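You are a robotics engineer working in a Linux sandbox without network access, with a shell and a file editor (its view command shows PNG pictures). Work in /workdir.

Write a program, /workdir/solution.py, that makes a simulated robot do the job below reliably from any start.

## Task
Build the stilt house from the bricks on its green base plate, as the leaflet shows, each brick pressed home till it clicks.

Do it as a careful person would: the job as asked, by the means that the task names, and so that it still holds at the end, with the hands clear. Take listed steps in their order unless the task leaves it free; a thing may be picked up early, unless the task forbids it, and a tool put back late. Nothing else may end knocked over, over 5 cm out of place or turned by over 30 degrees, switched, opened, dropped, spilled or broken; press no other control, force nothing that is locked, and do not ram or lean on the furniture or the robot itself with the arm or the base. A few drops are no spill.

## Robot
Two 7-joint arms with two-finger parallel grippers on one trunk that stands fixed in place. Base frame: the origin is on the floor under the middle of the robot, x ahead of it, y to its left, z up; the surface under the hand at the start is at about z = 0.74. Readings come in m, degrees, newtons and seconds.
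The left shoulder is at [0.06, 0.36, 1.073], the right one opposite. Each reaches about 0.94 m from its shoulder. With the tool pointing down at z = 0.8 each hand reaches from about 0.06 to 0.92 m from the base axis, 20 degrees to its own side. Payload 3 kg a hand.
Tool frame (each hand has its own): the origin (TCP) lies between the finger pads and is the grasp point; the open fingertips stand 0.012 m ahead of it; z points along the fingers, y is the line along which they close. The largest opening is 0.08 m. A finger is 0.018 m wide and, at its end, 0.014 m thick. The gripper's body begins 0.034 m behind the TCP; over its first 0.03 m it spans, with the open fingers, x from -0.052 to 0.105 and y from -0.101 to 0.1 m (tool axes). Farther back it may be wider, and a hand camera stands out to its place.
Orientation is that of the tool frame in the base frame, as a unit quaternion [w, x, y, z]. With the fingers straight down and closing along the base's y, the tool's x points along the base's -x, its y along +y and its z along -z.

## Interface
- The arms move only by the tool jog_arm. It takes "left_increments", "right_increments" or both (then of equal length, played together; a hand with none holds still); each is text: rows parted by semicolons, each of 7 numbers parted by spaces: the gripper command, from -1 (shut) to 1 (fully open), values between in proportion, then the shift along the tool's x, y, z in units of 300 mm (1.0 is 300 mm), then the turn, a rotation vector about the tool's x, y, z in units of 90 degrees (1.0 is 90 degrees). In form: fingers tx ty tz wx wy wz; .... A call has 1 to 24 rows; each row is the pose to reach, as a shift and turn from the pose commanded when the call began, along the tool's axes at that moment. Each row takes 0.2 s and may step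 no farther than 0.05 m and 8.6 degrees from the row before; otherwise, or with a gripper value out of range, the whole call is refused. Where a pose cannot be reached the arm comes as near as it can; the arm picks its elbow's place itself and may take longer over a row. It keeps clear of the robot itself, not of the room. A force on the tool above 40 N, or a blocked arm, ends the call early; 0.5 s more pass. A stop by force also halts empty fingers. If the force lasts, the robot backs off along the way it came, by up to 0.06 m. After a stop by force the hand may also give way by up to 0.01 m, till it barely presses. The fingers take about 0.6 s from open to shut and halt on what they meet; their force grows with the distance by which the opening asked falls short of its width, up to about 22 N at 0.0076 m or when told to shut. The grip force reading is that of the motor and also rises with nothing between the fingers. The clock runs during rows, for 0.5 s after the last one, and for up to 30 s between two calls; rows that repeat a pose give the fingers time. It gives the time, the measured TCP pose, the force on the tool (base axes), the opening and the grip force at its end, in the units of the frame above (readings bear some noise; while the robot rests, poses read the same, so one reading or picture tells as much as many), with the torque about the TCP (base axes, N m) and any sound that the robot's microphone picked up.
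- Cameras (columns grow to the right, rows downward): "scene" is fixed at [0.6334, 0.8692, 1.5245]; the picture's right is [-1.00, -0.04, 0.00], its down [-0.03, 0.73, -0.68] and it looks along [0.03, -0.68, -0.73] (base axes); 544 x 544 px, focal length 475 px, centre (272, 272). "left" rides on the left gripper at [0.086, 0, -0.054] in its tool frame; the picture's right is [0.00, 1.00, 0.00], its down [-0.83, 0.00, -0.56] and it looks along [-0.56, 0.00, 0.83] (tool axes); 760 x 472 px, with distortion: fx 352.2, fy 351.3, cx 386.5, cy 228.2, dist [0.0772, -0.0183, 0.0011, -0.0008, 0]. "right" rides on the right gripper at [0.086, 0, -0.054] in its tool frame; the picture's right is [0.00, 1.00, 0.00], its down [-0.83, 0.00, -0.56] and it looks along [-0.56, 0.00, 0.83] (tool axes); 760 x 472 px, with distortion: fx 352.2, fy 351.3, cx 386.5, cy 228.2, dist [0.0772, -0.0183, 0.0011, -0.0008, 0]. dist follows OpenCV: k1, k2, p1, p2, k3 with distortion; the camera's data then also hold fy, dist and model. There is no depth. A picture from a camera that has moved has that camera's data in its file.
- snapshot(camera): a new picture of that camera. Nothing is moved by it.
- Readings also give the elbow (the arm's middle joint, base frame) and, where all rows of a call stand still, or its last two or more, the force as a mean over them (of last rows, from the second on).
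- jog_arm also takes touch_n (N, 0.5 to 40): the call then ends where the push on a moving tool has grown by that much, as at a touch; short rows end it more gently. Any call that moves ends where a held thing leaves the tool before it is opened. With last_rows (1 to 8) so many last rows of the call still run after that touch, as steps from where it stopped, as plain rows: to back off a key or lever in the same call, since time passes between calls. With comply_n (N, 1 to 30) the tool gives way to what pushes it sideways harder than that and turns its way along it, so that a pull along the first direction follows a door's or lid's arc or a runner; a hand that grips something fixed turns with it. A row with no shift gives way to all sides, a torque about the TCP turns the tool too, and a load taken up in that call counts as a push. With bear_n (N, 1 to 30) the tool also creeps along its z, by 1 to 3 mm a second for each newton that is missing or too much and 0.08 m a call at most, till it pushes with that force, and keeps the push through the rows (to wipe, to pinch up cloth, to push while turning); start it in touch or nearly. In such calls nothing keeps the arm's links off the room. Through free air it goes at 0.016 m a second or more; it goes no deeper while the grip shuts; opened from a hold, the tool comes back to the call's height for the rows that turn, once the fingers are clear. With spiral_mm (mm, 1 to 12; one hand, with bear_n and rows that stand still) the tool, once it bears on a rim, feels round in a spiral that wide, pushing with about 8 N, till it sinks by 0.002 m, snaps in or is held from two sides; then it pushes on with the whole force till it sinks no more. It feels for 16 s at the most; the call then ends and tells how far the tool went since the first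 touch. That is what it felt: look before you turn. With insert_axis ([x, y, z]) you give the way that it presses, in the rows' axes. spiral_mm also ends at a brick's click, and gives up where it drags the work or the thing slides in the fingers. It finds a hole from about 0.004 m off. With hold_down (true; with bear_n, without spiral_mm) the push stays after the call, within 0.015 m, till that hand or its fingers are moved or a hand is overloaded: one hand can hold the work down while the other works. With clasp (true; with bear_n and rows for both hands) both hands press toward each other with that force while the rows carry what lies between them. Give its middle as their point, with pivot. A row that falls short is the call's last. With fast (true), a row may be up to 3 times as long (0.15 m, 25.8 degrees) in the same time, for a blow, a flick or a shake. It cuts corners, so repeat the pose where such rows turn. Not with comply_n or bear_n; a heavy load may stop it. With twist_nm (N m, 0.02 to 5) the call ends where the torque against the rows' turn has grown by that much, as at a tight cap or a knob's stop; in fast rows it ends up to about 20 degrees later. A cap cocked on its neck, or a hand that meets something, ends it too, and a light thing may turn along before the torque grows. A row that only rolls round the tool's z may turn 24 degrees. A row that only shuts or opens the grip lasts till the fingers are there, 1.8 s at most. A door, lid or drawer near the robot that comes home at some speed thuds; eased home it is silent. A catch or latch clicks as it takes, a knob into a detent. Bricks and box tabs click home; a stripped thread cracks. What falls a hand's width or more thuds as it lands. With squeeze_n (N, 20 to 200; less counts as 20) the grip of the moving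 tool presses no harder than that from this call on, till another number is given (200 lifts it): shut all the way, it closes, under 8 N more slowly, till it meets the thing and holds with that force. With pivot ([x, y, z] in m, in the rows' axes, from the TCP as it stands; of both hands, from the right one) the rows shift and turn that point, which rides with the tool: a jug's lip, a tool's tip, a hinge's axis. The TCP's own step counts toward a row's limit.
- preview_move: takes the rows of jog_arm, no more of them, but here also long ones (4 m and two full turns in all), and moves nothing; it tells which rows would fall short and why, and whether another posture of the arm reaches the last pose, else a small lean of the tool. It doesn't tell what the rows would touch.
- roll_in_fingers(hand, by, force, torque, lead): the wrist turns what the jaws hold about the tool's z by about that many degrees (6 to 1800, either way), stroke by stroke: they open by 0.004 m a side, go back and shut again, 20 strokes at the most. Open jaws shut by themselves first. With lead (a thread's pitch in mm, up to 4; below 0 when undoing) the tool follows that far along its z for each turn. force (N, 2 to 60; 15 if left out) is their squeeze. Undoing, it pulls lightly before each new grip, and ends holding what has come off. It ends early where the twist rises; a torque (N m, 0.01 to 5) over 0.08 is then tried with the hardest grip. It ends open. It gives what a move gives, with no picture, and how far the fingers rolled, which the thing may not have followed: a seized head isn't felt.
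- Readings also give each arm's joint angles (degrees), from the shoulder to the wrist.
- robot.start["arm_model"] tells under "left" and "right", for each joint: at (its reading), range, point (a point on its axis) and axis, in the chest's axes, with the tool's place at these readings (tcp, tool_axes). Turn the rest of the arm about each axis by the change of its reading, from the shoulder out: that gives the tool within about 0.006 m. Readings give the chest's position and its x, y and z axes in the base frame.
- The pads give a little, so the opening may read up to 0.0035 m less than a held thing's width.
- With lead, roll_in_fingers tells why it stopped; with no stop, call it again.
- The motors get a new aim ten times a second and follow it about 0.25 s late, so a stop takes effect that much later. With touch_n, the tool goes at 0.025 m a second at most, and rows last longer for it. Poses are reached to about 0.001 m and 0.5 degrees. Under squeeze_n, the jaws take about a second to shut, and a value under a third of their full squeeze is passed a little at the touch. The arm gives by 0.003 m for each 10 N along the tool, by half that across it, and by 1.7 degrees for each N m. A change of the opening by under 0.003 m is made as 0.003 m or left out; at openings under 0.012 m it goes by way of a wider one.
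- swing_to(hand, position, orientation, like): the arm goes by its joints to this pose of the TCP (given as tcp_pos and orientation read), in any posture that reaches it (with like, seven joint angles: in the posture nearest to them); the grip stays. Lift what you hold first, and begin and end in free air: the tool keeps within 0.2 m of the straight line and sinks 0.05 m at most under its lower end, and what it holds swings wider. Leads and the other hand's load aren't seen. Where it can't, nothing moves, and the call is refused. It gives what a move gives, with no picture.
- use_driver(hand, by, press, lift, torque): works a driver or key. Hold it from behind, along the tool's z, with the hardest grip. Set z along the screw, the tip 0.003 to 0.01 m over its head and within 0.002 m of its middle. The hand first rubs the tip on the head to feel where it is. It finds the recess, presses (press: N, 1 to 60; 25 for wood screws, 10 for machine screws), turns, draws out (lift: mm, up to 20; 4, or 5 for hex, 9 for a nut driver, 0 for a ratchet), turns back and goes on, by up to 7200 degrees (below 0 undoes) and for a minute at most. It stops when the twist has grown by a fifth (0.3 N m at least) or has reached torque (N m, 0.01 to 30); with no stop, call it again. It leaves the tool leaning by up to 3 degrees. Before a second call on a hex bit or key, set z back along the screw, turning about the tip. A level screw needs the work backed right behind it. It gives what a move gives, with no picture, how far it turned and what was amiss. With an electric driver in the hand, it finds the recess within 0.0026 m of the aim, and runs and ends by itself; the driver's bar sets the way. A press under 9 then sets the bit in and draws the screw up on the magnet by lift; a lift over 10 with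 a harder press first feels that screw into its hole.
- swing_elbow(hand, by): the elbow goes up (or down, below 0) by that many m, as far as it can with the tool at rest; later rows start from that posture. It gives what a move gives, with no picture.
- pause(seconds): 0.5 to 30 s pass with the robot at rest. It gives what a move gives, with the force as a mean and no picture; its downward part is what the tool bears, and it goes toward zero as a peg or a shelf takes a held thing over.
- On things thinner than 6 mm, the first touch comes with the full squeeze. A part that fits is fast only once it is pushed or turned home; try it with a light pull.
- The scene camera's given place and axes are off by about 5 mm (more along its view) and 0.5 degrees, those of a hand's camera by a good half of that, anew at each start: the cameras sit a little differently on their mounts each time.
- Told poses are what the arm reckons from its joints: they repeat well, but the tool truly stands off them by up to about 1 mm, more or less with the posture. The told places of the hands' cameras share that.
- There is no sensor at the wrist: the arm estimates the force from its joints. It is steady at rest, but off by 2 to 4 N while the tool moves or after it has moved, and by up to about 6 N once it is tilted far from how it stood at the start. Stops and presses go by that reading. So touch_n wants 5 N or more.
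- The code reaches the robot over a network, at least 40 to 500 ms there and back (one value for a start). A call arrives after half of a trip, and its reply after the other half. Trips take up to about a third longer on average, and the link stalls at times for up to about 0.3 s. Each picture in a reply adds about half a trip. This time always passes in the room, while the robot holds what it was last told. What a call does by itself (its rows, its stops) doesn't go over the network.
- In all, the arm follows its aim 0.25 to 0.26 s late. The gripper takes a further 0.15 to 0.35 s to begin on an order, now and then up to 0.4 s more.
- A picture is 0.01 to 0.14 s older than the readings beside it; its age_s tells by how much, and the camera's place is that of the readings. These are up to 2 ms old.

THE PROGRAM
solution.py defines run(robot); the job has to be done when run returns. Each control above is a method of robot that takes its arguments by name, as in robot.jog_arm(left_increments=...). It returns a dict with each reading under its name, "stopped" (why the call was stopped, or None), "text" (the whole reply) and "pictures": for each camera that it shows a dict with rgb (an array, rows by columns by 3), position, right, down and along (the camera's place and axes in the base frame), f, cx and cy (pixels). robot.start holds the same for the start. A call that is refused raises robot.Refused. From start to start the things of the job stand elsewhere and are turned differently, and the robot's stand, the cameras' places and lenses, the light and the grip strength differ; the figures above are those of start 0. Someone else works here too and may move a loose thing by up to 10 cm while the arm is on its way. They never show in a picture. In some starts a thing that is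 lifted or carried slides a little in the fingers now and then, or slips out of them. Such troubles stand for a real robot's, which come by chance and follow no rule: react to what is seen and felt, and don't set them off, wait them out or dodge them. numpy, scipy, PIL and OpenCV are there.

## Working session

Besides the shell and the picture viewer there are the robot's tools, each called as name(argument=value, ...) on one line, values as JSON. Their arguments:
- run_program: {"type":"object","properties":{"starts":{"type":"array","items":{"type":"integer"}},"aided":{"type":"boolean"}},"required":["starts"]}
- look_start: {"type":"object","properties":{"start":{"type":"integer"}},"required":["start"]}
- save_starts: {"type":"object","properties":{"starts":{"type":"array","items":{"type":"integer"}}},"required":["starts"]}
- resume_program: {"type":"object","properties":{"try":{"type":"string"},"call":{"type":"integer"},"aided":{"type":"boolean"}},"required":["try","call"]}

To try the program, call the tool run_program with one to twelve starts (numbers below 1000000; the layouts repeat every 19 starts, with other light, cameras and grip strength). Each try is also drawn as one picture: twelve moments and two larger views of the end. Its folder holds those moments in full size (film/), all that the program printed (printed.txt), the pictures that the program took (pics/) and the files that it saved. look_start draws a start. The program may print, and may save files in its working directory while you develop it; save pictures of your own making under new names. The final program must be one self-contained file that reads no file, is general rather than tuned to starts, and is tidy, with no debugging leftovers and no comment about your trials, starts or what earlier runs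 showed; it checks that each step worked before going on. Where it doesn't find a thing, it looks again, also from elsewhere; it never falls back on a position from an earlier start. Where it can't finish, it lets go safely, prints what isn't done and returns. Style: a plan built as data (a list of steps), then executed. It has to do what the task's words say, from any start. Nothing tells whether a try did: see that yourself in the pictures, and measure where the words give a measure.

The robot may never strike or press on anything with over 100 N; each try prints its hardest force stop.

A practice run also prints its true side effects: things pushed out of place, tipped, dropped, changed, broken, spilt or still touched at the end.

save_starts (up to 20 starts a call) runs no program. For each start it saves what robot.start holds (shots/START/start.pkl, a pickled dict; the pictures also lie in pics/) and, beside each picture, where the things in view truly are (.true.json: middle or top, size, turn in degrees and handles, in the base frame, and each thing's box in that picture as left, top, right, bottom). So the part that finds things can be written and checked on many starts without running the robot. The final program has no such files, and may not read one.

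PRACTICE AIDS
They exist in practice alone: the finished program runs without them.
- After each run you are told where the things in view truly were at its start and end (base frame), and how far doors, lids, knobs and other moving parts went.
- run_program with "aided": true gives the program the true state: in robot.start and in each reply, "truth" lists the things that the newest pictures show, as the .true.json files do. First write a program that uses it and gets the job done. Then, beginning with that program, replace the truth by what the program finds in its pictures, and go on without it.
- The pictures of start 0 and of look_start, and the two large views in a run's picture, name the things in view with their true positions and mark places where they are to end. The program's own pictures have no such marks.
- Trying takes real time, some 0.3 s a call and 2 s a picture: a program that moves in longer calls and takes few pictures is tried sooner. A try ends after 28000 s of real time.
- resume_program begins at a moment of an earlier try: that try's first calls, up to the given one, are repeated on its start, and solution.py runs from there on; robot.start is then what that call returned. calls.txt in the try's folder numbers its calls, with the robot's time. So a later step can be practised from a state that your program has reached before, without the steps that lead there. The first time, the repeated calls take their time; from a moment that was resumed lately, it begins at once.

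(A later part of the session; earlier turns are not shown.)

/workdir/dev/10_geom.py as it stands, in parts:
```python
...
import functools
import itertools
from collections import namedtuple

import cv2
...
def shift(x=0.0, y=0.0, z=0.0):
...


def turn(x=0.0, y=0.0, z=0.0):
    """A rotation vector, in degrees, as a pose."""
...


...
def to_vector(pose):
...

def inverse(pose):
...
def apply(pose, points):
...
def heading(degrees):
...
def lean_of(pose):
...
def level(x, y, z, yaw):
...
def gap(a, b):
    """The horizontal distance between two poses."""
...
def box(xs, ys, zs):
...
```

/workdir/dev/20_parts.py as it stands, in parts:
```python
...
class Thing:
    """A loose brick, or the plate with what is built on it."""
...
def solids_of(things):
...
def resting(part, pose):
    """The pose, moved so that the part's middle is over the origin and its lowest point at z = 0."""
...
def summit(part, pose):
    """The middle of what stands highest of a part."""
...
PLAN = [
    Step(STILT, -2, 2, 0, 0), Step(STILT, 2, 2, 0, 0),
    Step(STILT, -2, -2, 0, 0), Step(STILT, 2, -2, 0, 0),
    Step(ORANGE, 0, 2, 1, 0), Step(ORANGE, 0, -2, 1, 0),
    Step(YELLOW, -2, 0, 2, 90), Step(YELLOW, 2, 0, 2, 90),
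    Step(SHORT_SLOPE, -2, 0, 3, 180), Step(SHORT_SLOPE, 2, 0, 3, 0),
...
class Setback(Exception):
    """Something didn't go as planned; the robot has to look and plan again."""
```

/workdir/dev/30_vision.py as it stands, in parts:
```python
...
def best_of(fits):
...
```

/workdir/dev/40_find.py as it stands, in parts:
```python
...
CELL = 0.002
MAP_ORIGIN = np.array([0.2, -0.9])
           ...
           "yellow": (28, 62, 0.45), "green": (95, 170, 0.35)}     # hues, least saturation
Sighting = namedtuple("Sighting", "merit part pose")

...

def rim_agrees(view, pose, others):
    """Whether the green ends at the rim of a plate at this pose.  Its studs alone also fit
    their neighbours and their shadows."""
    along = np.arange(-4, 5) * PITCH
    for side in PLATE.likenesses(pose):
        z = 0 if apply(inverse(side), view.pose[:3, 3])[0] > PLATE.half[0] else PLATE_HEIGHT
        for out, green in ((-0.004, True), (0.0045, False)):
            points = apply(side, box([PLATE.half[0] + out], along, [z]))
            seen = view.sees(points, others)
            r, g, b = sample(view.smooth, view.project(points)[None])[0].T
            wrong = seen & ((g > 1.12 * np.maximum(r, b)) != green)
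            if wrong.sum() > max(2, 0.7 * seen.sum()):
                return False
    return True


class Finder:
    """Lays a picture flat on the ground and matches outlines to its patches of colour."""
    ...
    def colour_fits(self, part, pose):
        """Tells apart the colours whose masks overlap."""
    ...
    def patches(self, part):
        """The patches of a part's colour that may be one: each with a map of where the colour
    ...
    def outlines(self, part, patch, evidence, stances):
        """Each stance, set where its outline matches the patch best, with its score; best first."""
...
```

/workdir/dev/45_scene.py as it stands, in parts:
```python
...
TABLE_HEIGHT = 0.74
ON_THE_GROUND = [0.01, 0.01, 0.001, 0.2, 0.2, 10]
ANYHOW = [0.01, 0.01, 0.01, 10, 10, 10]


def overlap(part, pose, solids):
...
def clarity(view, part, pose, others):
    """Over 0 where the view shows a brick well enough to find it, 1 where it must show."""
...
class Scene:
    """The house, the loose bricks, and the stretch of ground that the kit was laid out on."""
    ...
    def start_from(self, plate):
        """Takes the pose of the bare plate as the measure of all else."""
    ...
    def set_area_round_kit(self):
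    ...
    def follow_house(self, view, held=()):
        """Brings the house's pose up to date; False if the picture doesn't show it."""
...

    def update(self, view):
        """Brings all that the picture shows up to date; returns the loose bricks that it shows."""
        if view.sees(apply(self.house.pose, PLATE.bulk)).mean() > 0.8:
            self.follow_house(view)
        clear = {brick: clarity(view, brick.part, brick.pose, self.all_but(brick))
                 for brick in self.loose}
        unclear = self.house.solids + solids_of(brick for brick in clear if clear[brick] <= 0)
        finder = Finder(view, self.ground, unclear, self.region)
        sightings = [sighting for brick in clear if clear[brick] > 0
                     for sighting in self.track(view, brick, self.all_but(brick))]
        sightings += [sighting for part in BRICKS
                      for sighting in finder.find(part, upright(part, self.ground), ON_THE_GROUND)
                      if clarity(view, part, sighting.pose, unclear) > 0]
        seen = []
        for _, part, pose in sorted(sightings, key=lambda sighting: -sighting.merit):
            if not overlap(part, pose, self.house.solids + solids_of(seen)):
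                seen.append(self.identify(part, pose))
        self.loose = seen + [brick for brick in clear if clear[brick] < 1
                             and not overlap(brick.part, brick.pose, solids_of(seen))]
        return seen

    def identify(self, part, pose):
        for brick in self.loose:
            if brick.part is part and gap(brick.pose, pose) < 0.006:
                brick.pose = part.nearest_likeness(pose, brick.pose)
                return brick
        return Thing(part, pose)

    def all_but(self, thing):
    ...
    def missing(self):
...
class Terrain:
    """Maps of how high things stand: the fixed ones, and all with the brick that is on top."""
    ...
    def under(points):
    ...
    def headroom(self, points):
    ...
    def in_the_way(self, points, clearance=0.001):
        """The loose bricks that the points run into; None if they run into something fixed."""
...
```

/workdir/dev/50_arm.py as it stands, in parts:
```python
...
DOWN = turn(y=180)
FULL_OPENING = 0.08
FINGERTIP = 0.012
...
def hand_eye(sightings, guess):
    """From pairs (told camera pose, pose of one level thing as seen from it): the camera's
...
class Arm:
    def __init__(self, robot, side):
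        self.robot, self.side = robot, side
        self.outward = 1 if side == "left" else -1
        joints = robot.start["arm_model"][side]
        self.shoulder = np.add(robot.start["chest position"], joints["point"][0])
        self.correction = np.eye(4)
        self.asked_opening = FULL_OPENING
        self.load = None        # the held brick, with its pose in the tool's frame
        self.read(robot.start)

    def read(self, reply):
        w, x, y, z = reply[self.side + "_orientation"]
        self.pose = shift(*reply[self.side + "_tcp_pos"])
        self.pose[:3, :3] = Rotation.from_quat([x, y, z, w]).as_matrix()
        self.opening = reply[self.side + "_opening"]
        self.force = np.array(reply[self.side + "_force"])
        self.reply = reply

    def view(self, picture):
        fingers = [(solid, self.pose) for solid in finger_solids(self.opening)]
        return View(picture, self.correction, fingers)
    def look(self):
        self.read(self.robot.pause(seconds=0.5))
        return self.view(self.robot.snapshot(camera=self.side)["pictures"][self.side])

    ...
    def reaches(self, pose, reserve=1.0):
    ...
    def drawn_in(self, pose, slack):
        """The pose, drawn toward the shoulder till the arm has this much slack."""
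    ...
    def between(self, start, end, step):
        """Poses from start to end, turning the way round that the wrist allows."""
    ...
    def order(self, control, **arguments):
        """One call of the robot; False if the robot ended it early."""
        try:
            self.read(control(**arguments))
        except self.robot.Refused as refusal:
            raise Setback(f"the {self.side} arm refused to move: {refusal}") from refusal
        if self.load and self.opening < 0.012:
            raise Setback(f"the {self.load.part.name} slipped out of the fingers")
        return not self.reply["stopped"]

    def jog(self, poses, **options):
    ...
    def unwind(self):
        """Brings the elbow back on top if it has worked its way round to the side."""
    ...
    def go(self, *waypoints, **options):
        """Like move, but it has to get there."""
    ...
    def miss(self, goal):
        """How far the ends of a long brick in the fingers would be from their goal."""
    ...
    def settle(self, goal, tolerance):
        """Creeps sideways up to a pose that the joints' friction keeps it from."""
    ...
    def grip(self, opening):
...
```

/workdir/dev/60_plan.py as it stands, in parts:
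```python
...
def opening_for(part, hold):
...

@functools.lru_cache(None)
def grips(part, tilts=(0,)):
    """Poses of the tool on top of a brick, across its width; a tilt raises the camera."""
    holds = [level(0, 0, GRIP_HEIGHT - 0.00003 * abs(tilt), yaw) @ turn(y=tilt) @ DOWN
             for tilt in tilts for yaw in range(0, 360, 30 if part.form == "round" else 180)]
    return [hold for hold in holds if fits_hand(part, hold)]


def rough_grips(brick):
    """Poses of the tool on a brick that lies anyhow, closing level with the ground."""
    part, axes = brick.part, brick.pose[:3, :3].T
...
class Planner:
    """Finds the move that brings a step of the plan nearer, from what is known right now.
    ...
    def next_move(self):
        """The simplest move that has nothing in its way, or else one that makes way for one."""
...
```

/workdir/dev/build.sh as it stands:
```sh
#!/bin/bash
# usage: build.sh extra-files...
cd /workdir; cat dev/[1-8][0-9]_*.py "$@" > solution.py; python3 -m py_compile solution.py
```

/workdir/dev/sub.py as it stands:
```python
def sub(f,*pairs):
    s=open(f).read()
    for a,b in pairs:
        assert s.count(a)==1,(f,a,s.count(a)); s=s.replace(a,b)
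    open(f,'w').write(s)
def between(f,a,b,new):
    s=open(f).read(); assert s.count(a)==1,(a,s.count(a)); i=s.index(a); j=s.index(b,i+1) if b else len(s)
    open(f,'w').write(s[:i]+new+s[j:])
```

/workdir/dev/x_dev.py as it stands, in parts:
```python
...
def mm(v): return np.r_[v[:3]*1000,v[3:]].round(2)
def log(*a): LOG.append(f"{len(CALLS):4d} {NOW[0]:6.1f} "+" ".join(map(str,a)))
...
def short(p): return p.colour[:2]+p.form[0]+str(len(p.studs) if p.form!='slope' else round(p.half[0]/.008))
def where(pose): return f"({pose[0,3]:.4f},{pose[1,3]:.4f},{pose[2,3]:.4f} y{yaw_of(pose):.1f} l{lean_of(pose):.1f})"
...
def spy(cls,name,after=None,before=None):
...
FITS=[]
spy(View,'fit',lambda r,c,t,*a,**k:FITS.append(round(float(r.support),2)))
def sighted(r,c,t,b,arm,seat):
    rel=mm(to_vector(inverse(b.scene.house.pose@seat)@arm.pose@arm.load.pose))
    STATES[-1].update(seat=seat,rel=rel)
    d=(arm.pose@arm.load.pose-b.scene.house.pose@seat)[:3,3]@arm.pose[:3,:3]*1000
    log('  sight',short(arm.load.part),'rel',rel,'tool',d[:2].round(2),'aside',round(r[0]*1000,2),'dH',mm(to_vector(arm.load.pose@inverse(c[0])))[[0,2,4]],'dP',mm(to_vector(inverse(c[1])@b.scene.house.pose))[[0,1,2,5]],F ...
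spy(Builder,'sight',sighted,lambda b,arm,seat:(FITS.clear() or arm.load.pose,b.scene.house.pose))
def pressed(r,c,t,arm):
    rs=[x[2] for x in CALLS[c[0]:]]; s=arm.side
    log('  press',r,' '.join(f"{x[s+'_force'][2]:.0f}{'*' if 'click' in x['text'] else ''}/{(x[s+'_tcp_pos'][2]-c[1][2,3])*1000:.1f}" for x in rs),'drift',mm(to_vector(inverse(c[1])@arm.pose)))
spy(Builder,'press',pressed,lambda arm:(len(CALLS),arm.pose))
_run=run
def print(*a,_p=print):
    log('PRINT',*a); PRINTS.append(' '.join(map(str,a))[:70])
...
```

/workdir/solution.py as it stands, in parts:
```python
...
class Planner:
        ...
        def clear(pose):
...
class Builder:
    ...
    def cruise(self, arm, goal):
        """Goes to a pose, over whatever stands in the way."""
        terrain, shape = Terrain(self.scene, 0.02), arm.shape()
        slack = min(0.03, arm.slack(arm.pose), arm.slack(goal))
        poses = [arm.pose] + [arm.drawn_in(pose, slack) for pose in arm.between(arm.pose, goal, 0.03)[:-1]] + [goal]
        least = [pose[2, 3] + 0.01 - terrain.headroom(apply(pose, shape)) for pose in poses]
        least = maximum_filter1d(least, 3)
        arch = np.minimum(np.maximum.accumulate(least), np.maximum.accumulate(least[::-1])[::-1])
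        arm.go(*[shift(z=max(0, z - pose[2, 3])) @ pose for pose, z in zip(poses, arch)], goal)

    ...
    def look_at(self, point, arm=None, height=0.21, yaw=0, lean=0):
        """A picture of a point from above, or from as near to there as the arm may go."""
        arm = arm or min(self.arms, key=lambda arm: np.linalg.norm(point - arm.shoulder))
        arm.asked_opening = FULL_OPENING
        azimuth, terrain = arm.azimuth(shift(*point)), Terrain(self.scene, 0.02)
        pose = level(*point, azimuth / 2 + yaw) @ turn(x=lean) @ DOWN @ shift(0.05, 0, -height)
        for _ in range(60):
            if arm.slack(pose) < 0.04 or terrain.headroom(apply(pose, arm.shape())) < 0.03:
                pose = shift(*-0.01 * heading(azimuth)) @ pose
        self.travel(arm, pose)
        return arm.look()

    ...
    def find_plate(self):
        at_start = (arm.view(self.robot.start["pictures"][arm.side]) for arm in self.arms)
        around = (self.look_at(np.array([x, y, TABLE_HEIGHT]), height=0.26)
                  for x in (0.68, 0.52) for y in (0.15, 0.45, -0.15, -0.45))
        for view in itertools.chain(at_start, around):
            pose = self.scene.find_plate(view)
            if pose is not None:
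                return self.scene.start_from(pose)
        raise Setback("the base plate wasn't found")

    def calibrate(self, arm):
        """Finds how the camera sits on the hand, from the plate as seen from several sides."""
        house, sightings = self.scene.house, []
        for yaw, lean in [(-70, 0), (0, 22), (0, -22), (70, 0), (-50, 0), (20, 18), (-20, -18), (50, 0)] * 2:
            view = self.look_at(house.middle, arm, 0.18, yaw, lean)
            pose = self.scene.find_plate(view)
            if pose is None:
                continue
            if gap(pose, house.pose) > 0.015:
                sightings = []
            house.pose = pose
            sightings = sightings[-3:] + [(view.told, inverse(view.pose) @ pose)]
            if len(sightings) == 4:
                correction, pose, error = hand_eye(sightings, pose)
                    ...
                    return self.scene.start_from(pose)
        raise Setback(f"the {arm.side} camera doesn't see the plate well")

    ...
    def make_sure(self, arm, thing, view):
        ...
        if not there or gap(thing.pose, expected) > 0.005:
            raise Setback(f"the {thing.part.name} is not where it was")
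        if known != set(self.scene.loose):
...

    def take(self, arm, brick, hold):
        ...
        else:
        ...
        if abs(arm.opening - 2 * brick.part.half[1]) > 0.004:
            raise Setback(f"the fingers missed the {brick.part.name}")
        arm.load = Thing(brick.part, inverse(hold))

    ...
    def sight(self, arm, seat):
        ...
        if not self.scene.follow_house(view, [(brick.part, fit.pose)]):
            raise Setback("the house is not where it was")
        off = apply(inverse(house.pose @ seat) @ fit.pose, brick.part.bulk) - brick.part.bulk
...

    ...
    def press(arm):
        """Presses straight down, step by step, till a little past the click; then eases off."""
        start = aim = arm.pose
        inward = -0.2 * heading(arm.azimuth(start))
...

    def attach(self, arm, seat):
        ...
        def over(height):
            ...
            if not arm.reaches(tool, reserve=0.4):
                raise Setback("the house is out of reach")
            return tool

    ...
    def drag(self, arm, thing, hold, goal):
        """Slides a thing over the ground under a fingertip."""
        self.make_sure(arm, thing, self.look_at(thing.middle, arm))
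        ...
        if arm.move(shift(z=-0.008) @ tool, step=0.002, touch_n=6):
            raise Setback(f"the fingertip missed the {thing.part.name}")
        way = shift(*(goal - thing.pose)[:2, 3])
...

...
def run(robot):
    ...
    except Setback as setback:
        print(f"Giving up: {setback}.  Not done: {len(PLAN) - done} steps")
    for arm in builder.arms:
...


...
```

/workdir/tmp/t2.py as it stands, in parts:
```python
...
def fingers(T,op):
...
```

View /workdir/tmp/m.png

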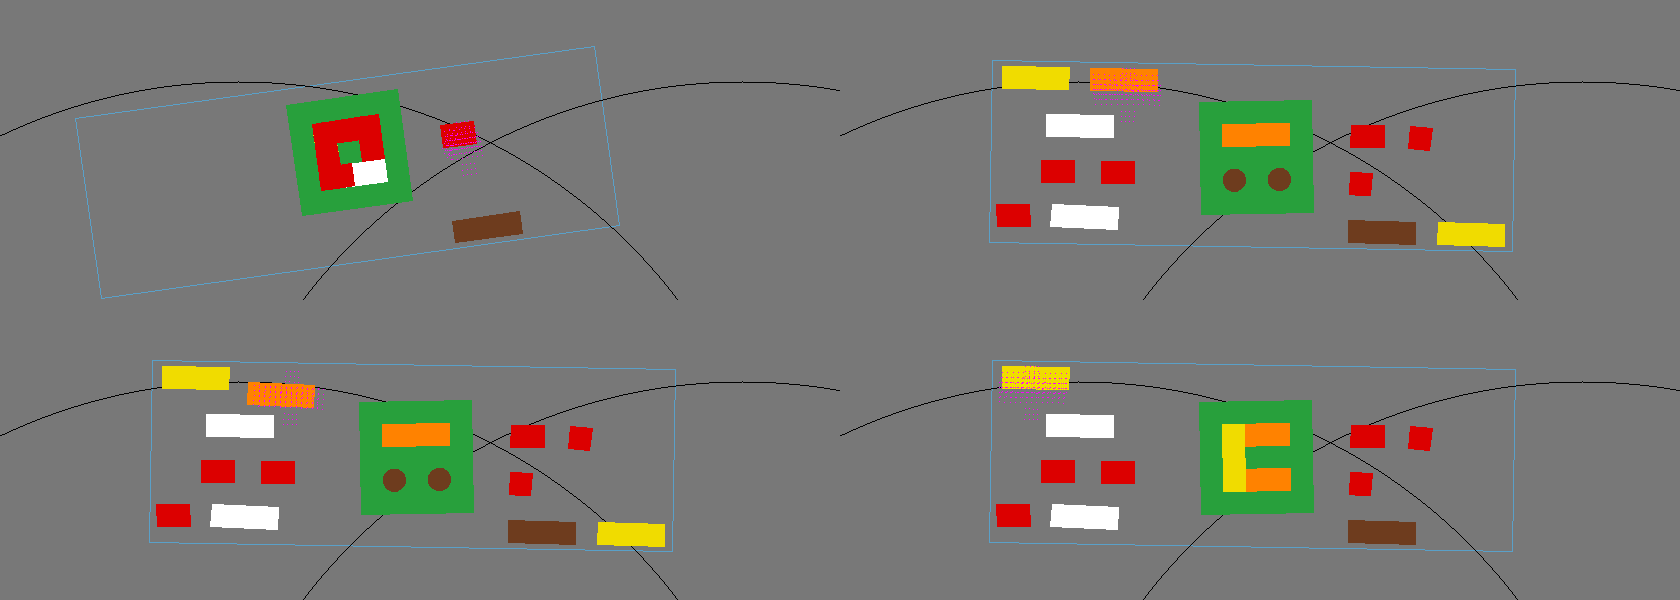

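```bash
cd /workdir && export OMP_NUM_THREADS=1; unset V; nohup python3 tmp/t9.py $(seq 19 170) > tmp/plan_a.txt 2>&1 &
sleep 3; cd /workdir; cat > dev/70_build.py <<'E'
# ---------------------------------------------------------------- doing it

APPROACH = 0.03             # height from which the hand goes straight down, feeling its way
LINED_UP = 0.0058           # heights of a held brick over its seat: just over the studs,
SET_ON = 0.0022             # lightly on them,
HOME = 0.0017               # and as good as home
LOOKOUTS = [(0.25, -0.04), (-0.25, -0.02), (0, -0.08), (-0.3, 0.06), (-0.3, -0.12),
            (0.3, -0.12), (0.3, 0.06), (0, 0.1), (0.15, -0.03), (-0.15, -0.03)]
SLIDES = [shift(x, 0, z) @ turn(y=pitch) for x, z, pitch in
          box(np.arange(-12, 13) * 0.001, np.arange(-2, 4) * 0.002, range(-9, 10, 3))]


def fit_held(view, part, tool, in_hand):
    """The pose of a brick between the fingers, where it may have slid; None if it isn't seen.
    A short brick's pitch shows only faintly, so a small one is not believed."""
    near = tool @ in_hand
    slid = view.search(part.alone, near, inverse(in_hand) @ np.array(SLIDES) @ in_hand)
    free = view.fit(part.alone, slid, [0.003] * 3 + [3] * 3)
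    spread = [0.002, 0.002, 0.001, 0.5, 0.8 if part.form == "block" else 0.12, 2]
    fit = best_of(view.fit(part.alone, pose, spread) for pose in (near, shift(*(free.pose - near)[:3, 3]) @ near))
    if free.support > fit.support + 0.04 and abs(free.pose[:3, 0] @ near[:3, 2]) * part.half[0] > 0.0012:
        fit = free
    rounding = 0 if part.form == "block" else 0.0003    # of its edges makes it look farther off
    return shift(*rounding * tool[:3, 0]) @ fit.pose if fit.support > 0.55 else None


class Builder:
    def __init__(self, robot):
        self.robot, self.scene = robot, Scene()
        self.arms = [Arm(robot, side) for side in ("left", "right")]
        self.lost = []          # the kinds of brick that the last search didn't find

    # ---- getting about

    def cruise(self, arm, goal):
        """Goes to a pose, over whatever stands in the way."""
        terrain, shape = Terrain(self.scene, 0.02), arm.shape()
        slack = min(0.03, arm.slack(arm.pose), arm.slack(goal)) - 1e-6
        poses = [arm.pose] + [arm.drawn_in(pose, slack) for pose in arm.between(arm.pose, goal, 0.03)]
        least = [pose[2, 3] + 0.01 - terrain.headroom(apply(pose, shape)) for pose in poses]
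        least = maximum_filter1d(least, 3)
        arch = np.minimum(np.maximum.accumulate(least), np.maximum.accumulate(least[::-1])[::-1])
        arm.go(*[shift(z=max(0, z - pose[2, 3])) @ pose for pose, z in zip(poses, arch)], goal)

    def park(self, arm):
        berth = level(0.57, 0.59 * arm.outward, TABLE_HEIGHT + 0.26, -60 * arm.outward) @ DOWN
        if np.abs(arm.miss(berth)).max() > 0.02:
            self.cruise(arm, berth)
            arm.unwind()

    def travel(self, arm, goal):
        self.park(self.arms[arm is self.arms[0]])
        self.cruise(arm, goal)

    def look_at(self, point, arm=None, height=0.21, yaw=0, lean=0):
        """A picture of a point from above, or from as near to there as the arm may go."""
        arm = arm or min(self.arms, key=lambda arm: np.linalg.norm(point - arm.shoulder))
        arm.asked_opening = 0 if arm.load else FULL_OPENING
        azimuth, terrain = arm.azimuth(shift(*point)), Terrain(self.scene, 0.02)
        pose = level(*point, azimuth / 2 + yaw) @ turn(x=lean) @ DOWN @ shift(0.05, 0, -height)
        for _ in range(40):
            if terrain.headroom(apply(pose, arm.shape())) < 0.03:
                pose = shift(*-0.008 * heading(azimuth), 0.004) @ pose
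            pose = arm.drawn_in(pose, 0.04)
        self.travel(arm, pose)
        view = arm.look()
        if arm.load:
            view.blockers.append((arm.load.part, arm.pose @ arm.load.pose))
        return view

    # ---- finding things

    def find_plate(self):
        at_start = (arm.view(self.robot.start["pictures"][arm.side]) for arm in self.arms
                    if arm.reply is self.robot.start)
        around = (self.look_at(np.array([x, y, TABLE_HEIGHT]), height=0.26)
                  for x in (0.7, 0.58) for y in (0.15, 0.45, -0.15, -0.45))
        for view in itertools.chain(at_start, around):
            pose = self.scene.find_plate(view)
            if pose is not None:
                return self.scene.start_from(pose)
        raise Setback("the base plate wasn't found")

    def calibrate(self, arm):
        """Finds how the camera sits on the hand, from the plate as seen from several sides."""
        house, sightings = self.scene.house, []
        for yaw, lean in [(-70, 0), (0, 22), (0, -22), (70, 0), (-50, 0), (20, 18), (-20, -18), (50, 0)] * 2:
            view = self.look_at(house.middle, arm, 0.18, yaw, lean)
            pose = self.scene.find_plate(view)
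            if pose is None:
                continue
            if gap(pose, house.pose) > 0.02:
                sightings = []
            house.pose = pose
            sightings = sightings[-3:] + [(view.told, inverse(view.pose) @ pose)]
            if len(sightings) == 4:
                correction, pose, error = hand_eye(sightings, pose)
                if error < 0.001:
                    arm.correction = correction
                    return self.scene.start_from(pose)
        raise Setback(f"the {arm.side} camera doesn't see the plate well")

    def search(self, near=None, fallen=True):
        """Looks for the bricks that are missing: round a place first, then all over the ground."""
        scene = self.scene
        looks = [] if near is None else [(near, yaw) for yaw in (80, -80)]
        looks += [(apply(scene.frame, [x, y, 0]), 0) for x, y in LOOKOUTS]
        looks += [(scene.house.middle + [0.06, -0.06 * side, 0], 90 * side) for side in (1, -1)]
        for point, yaw in looks:
            if scene.missing():
                scene.update(self.look_at(point, yaw=yaw), fallen)
        self.lost = scene.missing()

    def prepare(self):
        """Finds the plate, how the cameras sit, and the bricks."""
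        for tries_left in (2, 1, 0):
            try:
                self.find_plate()
                for arm in self.arms:
                    self.calibrate(arm)
                self.search(fallen=False)
                return self.scene.set_area_round_kit()
            except Setback:
                if not tries_left:
                    raise

    def make_sure(self, move, view):
        """Checks in a fresh picture that the thing is where it was, with nothing in the way."""
        thing, expected, known = move.thing, move.thing.pose, set(self.scene.loose)
        seen = self.scene.update(view)
        there = self.scene.follow_house(view) if thing is self.scene.house else thing in seen
        if not there or gap(thing.pose, expected) > 0.005:
            raise Setback(f"the {thing.part.name} is not where it was")
        blockers = Terrain(self.scene, 0, thing).in_the_way(move.swept[0], clearance=-0.002)
        if blockers is None or set(blockers) - known:
            raise Setback(f"something has come in the way of the {thing.part.name}")

    def sight(self, arm, brick, seat):
        """Sees the brick between the fingers and the house in one picture.  Returns how far the
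        brick's studs are to the side of their places, and how high it is over its seat."""
        view, part = arm.look(), brick.part
        pose = fit_held(view, part, arm.pose, brick.pose)
        if pose is None:
            raise Setback(f"the {part.name} sits badly in the fingers")
        brick.pose = inverse(arm.pose) @ pose
        if not self.scene.follow_house(view, [(part, pose)]):
            raise Setback("the house is not where it was")
        off = apply(inverse(self.scene.house.pose @ seat) @ pose, part.bulk) - part.bulk
        return np.linalg.norm(off[part.bulk[:, 2] < 0.004, :2], axis=1).max(), off[:, 2].mean()

    # ---- moving loose things

    def take(self, move):
        arm, brick, hold = move.arm, move.thing, move.hold
        opening = opening_for(brick.part, hold)
        if (brick.pose @ hold)[2, 0] < -0.05:       # the camera would look along the table
            view = self.look_at(brick.middle, arm, height=0.13)
        else:
            arm.asked_opening = opening
            self.travel(arm, shift(z=APPROACH) @ brick.pose @ hold)
            view = arm.look()
        self.make_sure(move, view)
        arm.asked_opening, tool = opening, brick.pose @ hold
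        if np.abs(arm.miss(shift(z=APPROACH) @ tool)).max() > 0.01:
            self.cruise(arm, shift(z=APPROACH) @ tool)
        arm.go(shift(z=0.022) @ tool, tool, touch_n=9)
        arm.settle(tool, 0.001)
        arm.grip(0)
        self.scene.loose.remove(brick)
        if abs(arm.opening + 0.015 - opening) > (0.015 if move.action == "turn" else 0.004):
            raise Setback(f"the fingers missed the {brick.part.name}")
        arm.load = Thing(brick.part, inverse(hold))

    def put_down(self, arm, goal):
        brick, tool = arm.load, goal @ inverse(arm.load.pose)
        self.travel(arm, shift(z=APPROACH) @ tool)
        arm.move(shift(z=0.008) @ tool, touch_n=7) and arm.move(shift(z=0.0005) @ tool, step=0.003, touch_n=7)
        if arm.pose[2, 3] > tool[2, 3] + 0.016:
            raise Setback(f"something is under the {brick.part.name}")
        self.let_go(arm, 0.015 if lean_of(goal) < 4 else 0.03)
        brick.pose = goal
        if lean_of(goal) < 4:
            self.scene.loose.append(brick)
        else:
            arm.move(shift(z=0.1) @ arm.pose)
            self.scene.update(self.look_at(brick.middle, arm, height=0.17), fallen=True)

    @staticmethod
    def let_go(arm, wider=0.015):
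        arm.load = None
        arm.grip(arm.opening + wider)
        arm.move(shift(z=APPROACH) @ arm.pose)

    def drag(self, move):
        """Slides a thing over the ground under a fingertip."""
        arm, thing = move.arm, move.thing
        self.make_sure(move, self.look_at(thing.middle, arm))
        arm.asked_opening, tool = 0, thing.pose @ move.hold
        self.travel(arm, shift(z=0.008) @ tool)
        if arm.move(shift(z=-0.008) @ tool, step=0.002, touch_n=6):
            raise Setback(f"the fingertip missed the {thing.part.name}")
        way = shift(*(move.goal - thing.pose)[:2, 3])
        arm.move(*[arm.pose] * 3, way @ arm.pose, step=0.005, bear_n=7)
        arm.move(shift(z=APPROACH) @ arm.pose)
        thing.pose = way @ thing.pose
        self.scene.update(self.look_at(thing.middle, arm), fallen=True)

    # ---- building

    @staticmethod
    def press(arm, limit):
        """Presses straight down, step by step, till a little past the click; then eases off.
        The arm gives outward under the load, so it aims a little inward."""
        start = aim = arm.pose
        inward = -0.2 * heading(arm.azimuth(start))
        for _ in range(14):
            was_home = arm.clicked
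            depth = np.clip((limit - arm.force[2]) / 4000, 0.0012, 0.0015 if was_home else 0.0035)
            target = shift(*inward * depth, arm.pose[2, 3] - start[2, 3] - depth) @ start
            aim = aim @ inverse(arm.pose) @ target
            if not arm.jog(arm.between(arm.pose, target, 0.0015)):
                return
            if was_home or arm.force[2] > limit or start[2, 3] - arm.pose[2, 3] > 0.009:
                break
        arm.move(arm.pose @ inverse(aim) @ arm.pose, step=0.005)

    def set_on(self, arm, seat):
        """Sets the held brick on its studs and presses it down."""
        house, brick = self.scene.house, arm.load

        def over(height):
            tool = shift(z=height) @ house.pose @ seat @ inverse(brick.pose)
            if not arm.reaches(tool, reserve=0.4):
                raise Setback("the house is out of reach")
            return tool

        arm.clicked, aside = False, 1.0
        for attempt in range(10):
            if aside > 0.004:
                self.travel(arm, over(APPROACH))
                aside, _ = self.sight(arm, brick, seat)
                continue
            if arm.pose[2, 3] > over(0.02)[2, 3]:
                arm.go(over(APPROACH))
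            if arm.move(over(LINED_UP), touch_n=9):
                arm.settle(over(LINED_UP), 0.00035)
                arm.move(shift(z=over(SET_ON)[2, 3] - arm.pose[2, 3]) @ arm.pose, step=0.0012, touch_n=9)
            aside, height = (0, 0) if arm.clicked else self.sight(arm, brick, seat)
            if aside < 0.0006 + 0.00006 * attempt and height < LINED_UP:
                self.press(arm, limit=31 if attempt < 4 else 36)
                if arm.clicked or self.sight(arm, brick, seat)[1] < HOME:
                    return
            arm.go(shift(z=0.007) @ arm.pose)
        raise Setback(f"the {brick.part.name} doesn't go down on its studs")

    def is_home(self, arm, part, seat):
        """Whether a brick that was let go has clicked, and isn't seen to stand proud."""
        brick = Thing(part, inverse(arm.pose) @ self.scene.house.pose @ seat)
        try:
            return arm.clicked and self.sight(arm, brick, seat)[1] < HOME
        except Setback:
            return True

    def press_on_top(self, arm, part, seat):
        """Presses on a brick with the shut fingers."""
        above, opening = arm.pose, arm.asked_opening
        top = summit(part, self.scene.house.pose @ seat) + [0, 0, FINGERTIP]
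        tool = shift(*(top - above[:3, 3])) @ above
        arm.grip(0)
        arm.go(shift(z=0.008) @ tool)
        arm.move(shift(z=-0.004) @ tool, step=0.002, touch_n=7)
        self.press(arm, limit=36)
        arm.go(above)
        arm.grip(opening)

    def attach(self, arm, seat):
        part = arm.load.part
        self.set_on(arm, seat)
        self.let_go(arm)
        try:
            if not self.is_home(arm, part, seat):
                self.press_on_top(arm, part, seat)
                if not self.is_home(arm, part, seat):
                    print(f"The {part.name} was pressed twice, but may not have clicked home.")
        finally:
            self.scene.house.parts.append((part, seat))

    def make(self, move):
        if move.action == "drag":
            return self.drag(move)
        seat = inverse(self.scene.house.pose) @ move.goal
        self.take(move)
        if move.action == "attach":
            return self.attach(move.arm, seat)
        return self.put_down(move.arm, move.goal)

    def recover(self, arm):
        """Looks at where the trouble was, and empties the hand."""
        place = np.r_[arm.pose[:2, 3], self.scene.ground]
        if arm.load:
            arm.move(shift(z=APPROACH) @ arm.pose)
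        else:
            self.let_go(arm, 0 if arm.asked_opening else 0.015)
        self.scene.update(self.look_at(place, arm), fallen=not arm.load)
        self.unload(arm)
        self.search(place)

    def unload(self, arm):
        if arm.load:
            move = Planner(self.scene, self.arms).put_down(arm)
            if not move or move.blockers:
                raise Setback(f"there is no room for the {arm.load.part.name}")
            self.put_down(arm, move.goal)

    def carry_out(self, step):
        """Makes one move after another till the step's brick is on the house."""
        scene, built = self.scene, len(self.scene.house.parts)
        failures, move = [], None
        for _ in range(30):
            try:
                if move:
                    self.recover(move.arm)
                if len(scene.missing()) > len(self.lost):
                    self.search()
                move = Planner(scene, self.arms, step, failures).next_move() or self.second_thoughts(step)
                if move is None or len(failures) > 8:
                    return False
                self.make(move)
                move = None
            except Setback as setback:
                print(f"Looking again: {setback}.")
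                failures += [move] if move else []
            if len(scene.house.parts) > built:
                return True
        return False

    def second_thoughts(self, step):
        """The next move, after a fresh look at everything."""
        for x, y in LOOKOUTS[:3]:
            self.scene.update(self.look_at(apply(self.scene.frame, [x, y, 0])), fallen=True)
        self.search()
        return Planner(self.scene, self.arms, step).next_move()

    def withdraw(self):
        """Leaves both hands empty and clear of the work."""
        for action, arm in itertools.product((self.unload, self.park), self.arms):
            try:
                action(arm)
            except Setback as setback:
                print(f"While withdrawing, {setback}.")


def run(robot):
    builder, to_do = Builder(robot), list(PLAN)
    try:
        builder.prepare()
        while to_do and builder.carry_out(to_do[0]):
            to_do.pop(0)
    except Setback as setback:
        print(f"Giving up: {setback}.")
    builder.withdraw()
    for step in to_do:
        print(f"Not done: {step}.")
    if not to_do:
        print("The stilt house is built.")
E
cat > tmp/e.py <<'E'
exec(open('/workdir/dev/sub.py').read())
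sub('dev/50_arm.py',('''        self.reply = reply
''','''        self.reply = reply
        for sound in re.findall(r"\\b(click|pop)\\b", reply["text"].partition("heard:")[2]):
            self.clicked = sound == "click"
'''),
('''        self.read(robot.start)
''','''        self.clicked = False    # a brick was heard to click home, and not to pop off again
        self.read(robot.start)
'''),
('''            raise Setback(f"the {self.load.part.name} slipped out of the fingers")
''','''            part, self.load = self.load.part, None
            raise Setback(f"the {part.name} slipped out of the fingers")
'''))
sub('dev/10_geom.py',('import itertools\n','import itertools\nimport re\n'))
E
python3 tmp/e.py; cat tmp/plan_a.txt | tail -3
```

```text
(no output)
```

```bash
cd /workdir && cat > tmp/e.py <<'E'
exec(open('/workdir/dev/sub.py').read())
between('dev/70_build.py','    def is_home(','    def press_on_top','''    def stands_proud(self, arm, part, seat):
        """Whether a brick that was just let go is seen to stand over its seat."""
        try:
            return self.sight(arm, Thing(part, inverse(arm.pose) @ self.scene.house.pose @ seat), seat)[1] > HOME
        except Setback:
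            return False

''')
between('dev/70_build.py','        try:\n            if not self.is_home','    def make(self','''        if not arm.clicked or self.stands_proud(arm, part, seat):
            self.press_on_top(arm, part, seat)
            if not arm.clicked and self.stands_proud(arm, part, seat):
                raise Setback(f"the {part.name} doesn't click home")
        self.scene.house.parts.append((part, seat))

''')
sub('dev/70_build.py',('''        arm.go(shift(z=0.008) @ tool)
        arm.move(shift(z=-0.004) @ tool, step=0.002, touch_n=7)
        self.press(arm, limit=36)
        arm.go(above)
''','''        arm.move(shift(z=0.008) @ tool)
        arm.move(shift(z=-0.004) @ tool, step=0.002, touch_n=7)
        self.press(arm, limit=36)
        arm.move(above)
'''))
sub('dev/40_find.py',('''def rim_agrees(''','''@functools.lru_cache(None)
def tumbled(part):
    """All the ways that a part may lie on a floor at z = 0."""
    leans = [turn(y=lean) @ turn(z=side) for lean in range(0, 181, 15)
             for side in range(0, part.symmetry if lean % 180 else 1, 30)]
    return [resting(part, turn(z=yaw) @ lean) for lean in leans
            for yaw in range(0, 360, 8 if part.form == "block" else 15)]


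def rim_agrees('''))
s=open('dev/40_find.py').read().rstrip('\n')+'''

    def find_fallen(self, part, terrain):
        """Yields sightings of a part that lies anyhow, on the ground or on top of something."""
        for patch, evidence in self.patches(part):
            ray = np.linspace(self.view.pose[:3, 3], np.r_[patch.mean(0) * CELL + MAP_ORIGIN, self.ground], 80)
            floors = terrain.heights[terrain.under(ray)]
            floors = {round(self.ground, 2): self.ground} | {round(float(z), 2): z for z in floors[ray[:, 2] < floors + 0.012][:1]}
            stances = [shift(z=floor) @ stance for floor in floors.values() for stance in tumbled(part)]
            matches = self.outlines(part, patch, evidence, stances)[:150]
            fits = [self.view.fit(part.alone, pose, ANYHOW, self.known, reaches=(7, 6, 5, 4, 3, 3))
                    for score, pose in matches if score > 0.5]
            fits = [self.view.fit(part.alone, fit.pose, ANYHOW, self.known)
                    for fit in sorted(fits, key=lambda fit: -fit.support)[:30]]
            fits = [fit for fit in fits if fit.support > 0.7 and self.colour_fits(part, fit.pose)]
            if fits:
                fit = best_of(fits)
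                yield Sighting(fit.support, part, fit.pose)


'''
s=s.replace('Sighting = namedtuple','ON_THE_GROUND = [0.01, 0.01, 0.001, 0.2, 0.2, 10]\nANYHOW = [0.01, 0.01, 0.01, 10, 10, 10]\nSighting = namedtuple')
open('dev/40_find.py','w').write(s)
sub('dev/45_scene.py',('''ON_THE_GROUND = [0.01, 0.01, 0.001, 0.2, 0.2, 10]
ANYHOW = [0.01, 0.01, 0.01, 10, 10, 10]
''',''),
('''    def update(self, view):''','''    def update(self, view, fallen=False):'''),
('''                             and not overlap(brick.part, brick.pose, solids_of(seen))]
''','''                             and not overlap(brick.part, brick.pose, solids_of(seen))]
        for part in dict.fromkeys(self.missing() if fallen else []):
            self.add_fallen(view, part)
'''),
('''    def identify(''','''    def add_fallen(self, view, part):
        known = self.all_but(None)
        sightings = Finder(view, self.ground, known, self.region).find_fallen(part, Terrain(self, 0))
        for _, _, pose in sorted(sightings, key=lambda sighting: -sighting.merit):
            if clarity(view, part, pose, []) > 0 and not overlap(part, pose, known):
                return self.loose.append(Thing(part, pose))

    def identify('''))
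sub('dev/x_dev.py',('''def sighted(r,c,t,b,arm,seat):
    rel=mm(to_vector(inverse(b.scene.house.pose@seat)@arm.pose@arm.load.pose))''','''def sighted(r,c,t,b,arm,brick,seat):
    rel=mm(to_vector(inverse(b.scene.house.pose@seat)@arm.pose@brick.pose))'''),
('d=(arm.pose@arm.load.pose-','d=(arm.pose@brick.pose-'),("short(arm.load.part),'rel'","short(brick.part),'rel'"),("to_vector(arm.load.pose@inverse","to_vector(brick.pose@inverse"),
("lambda b,arm,seat:(FITS.clear() or arm.load.pose","lambda b,arm,brick,seat:(FITS.clear() or brick.pose"),
("def pressed(r,c,t,arm):","def pressed(r,c,t,arm,limit):\n    r=arm.clicked"),("pressed,lambda arm:","pressed,lambda arm,limit:"),
("_run=run\n","spy(Builder,'press_on_top',None,lambda *a:log('PRINT (top press)'))\n_run=run\n"))
E
python3 tmp/e.py; cat > dev/x_drop.py <<'E'

# ---- development: drop bricks on purpose, to practise the recovery
RNG=[None]; DONE=set(); DROPS=int(DROPN)
_set_on=Builder.set_on
def set_on(self,arm,seat):
    k=len(self.scene.house.parts)
    if RNG[0] is None:
        RNG[0]=np.random.default_rng(SEED+int(abs(self.scene.frame[0,3])*1e5)); DONE.update(RNG[0].permutation(np.arange(1,18))[DROPS:].tolist())
    rng=RNG[0]
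    if k in DONE: return _set_on(self,arm,seat)
    DONE.add(k); S=self.scene
    goal=S.house.pose@seat@inverse(arm.load.pose); path=arm.between(arm.pose,goal,.005)
    p=path[int(len(path)*rng.uniform(.2,.93))]@turn(y=-rng.choice([0,0,25,40]))
    p=arm.drawn_in(p,.03); p=shift(z=rng.uniform(.012,.04)-Terrain(S,.02).headroom(apply(p,arm.shape())))@p
    self.travel(arm,p); part=arm.load.part; arm.load=None; arm.grip(.04); r=self.robot.pause(seconds=1.0)
    log('DROP',short(part),where(p)); raise Setback('dropped on purpose')
Builder.set_on=set_on
def odd(r,c,t,arm):
    keep_=[(x['name'].split()[0][:2]+x['name'].split()[1][-3:],x['centre'],x['yaw'],x['tilt'],x['foot_top_z']) for x in CALLS[-1][2].get('truth') or [] if 'brick' in x['name'] and x['tilt']>3]
    if keep_!=ODD[0] and keep_: log('  TRUE',keep_)
    ODD[0]=keep_ or ODD[0]
ODD=[None]; spy(Arm,'look',odd)
E
printf 'DROPN=8; SEED=1\n' > tmp/p.py; dev/build.sh dev/x_dev.py tmp/p.py dev/x_drop.py; python3 --version; grep -c . tmp/plan_a.txt; grep FAIL tmp/plan_a.txt
```

```text
Python 3.13.15
11
```

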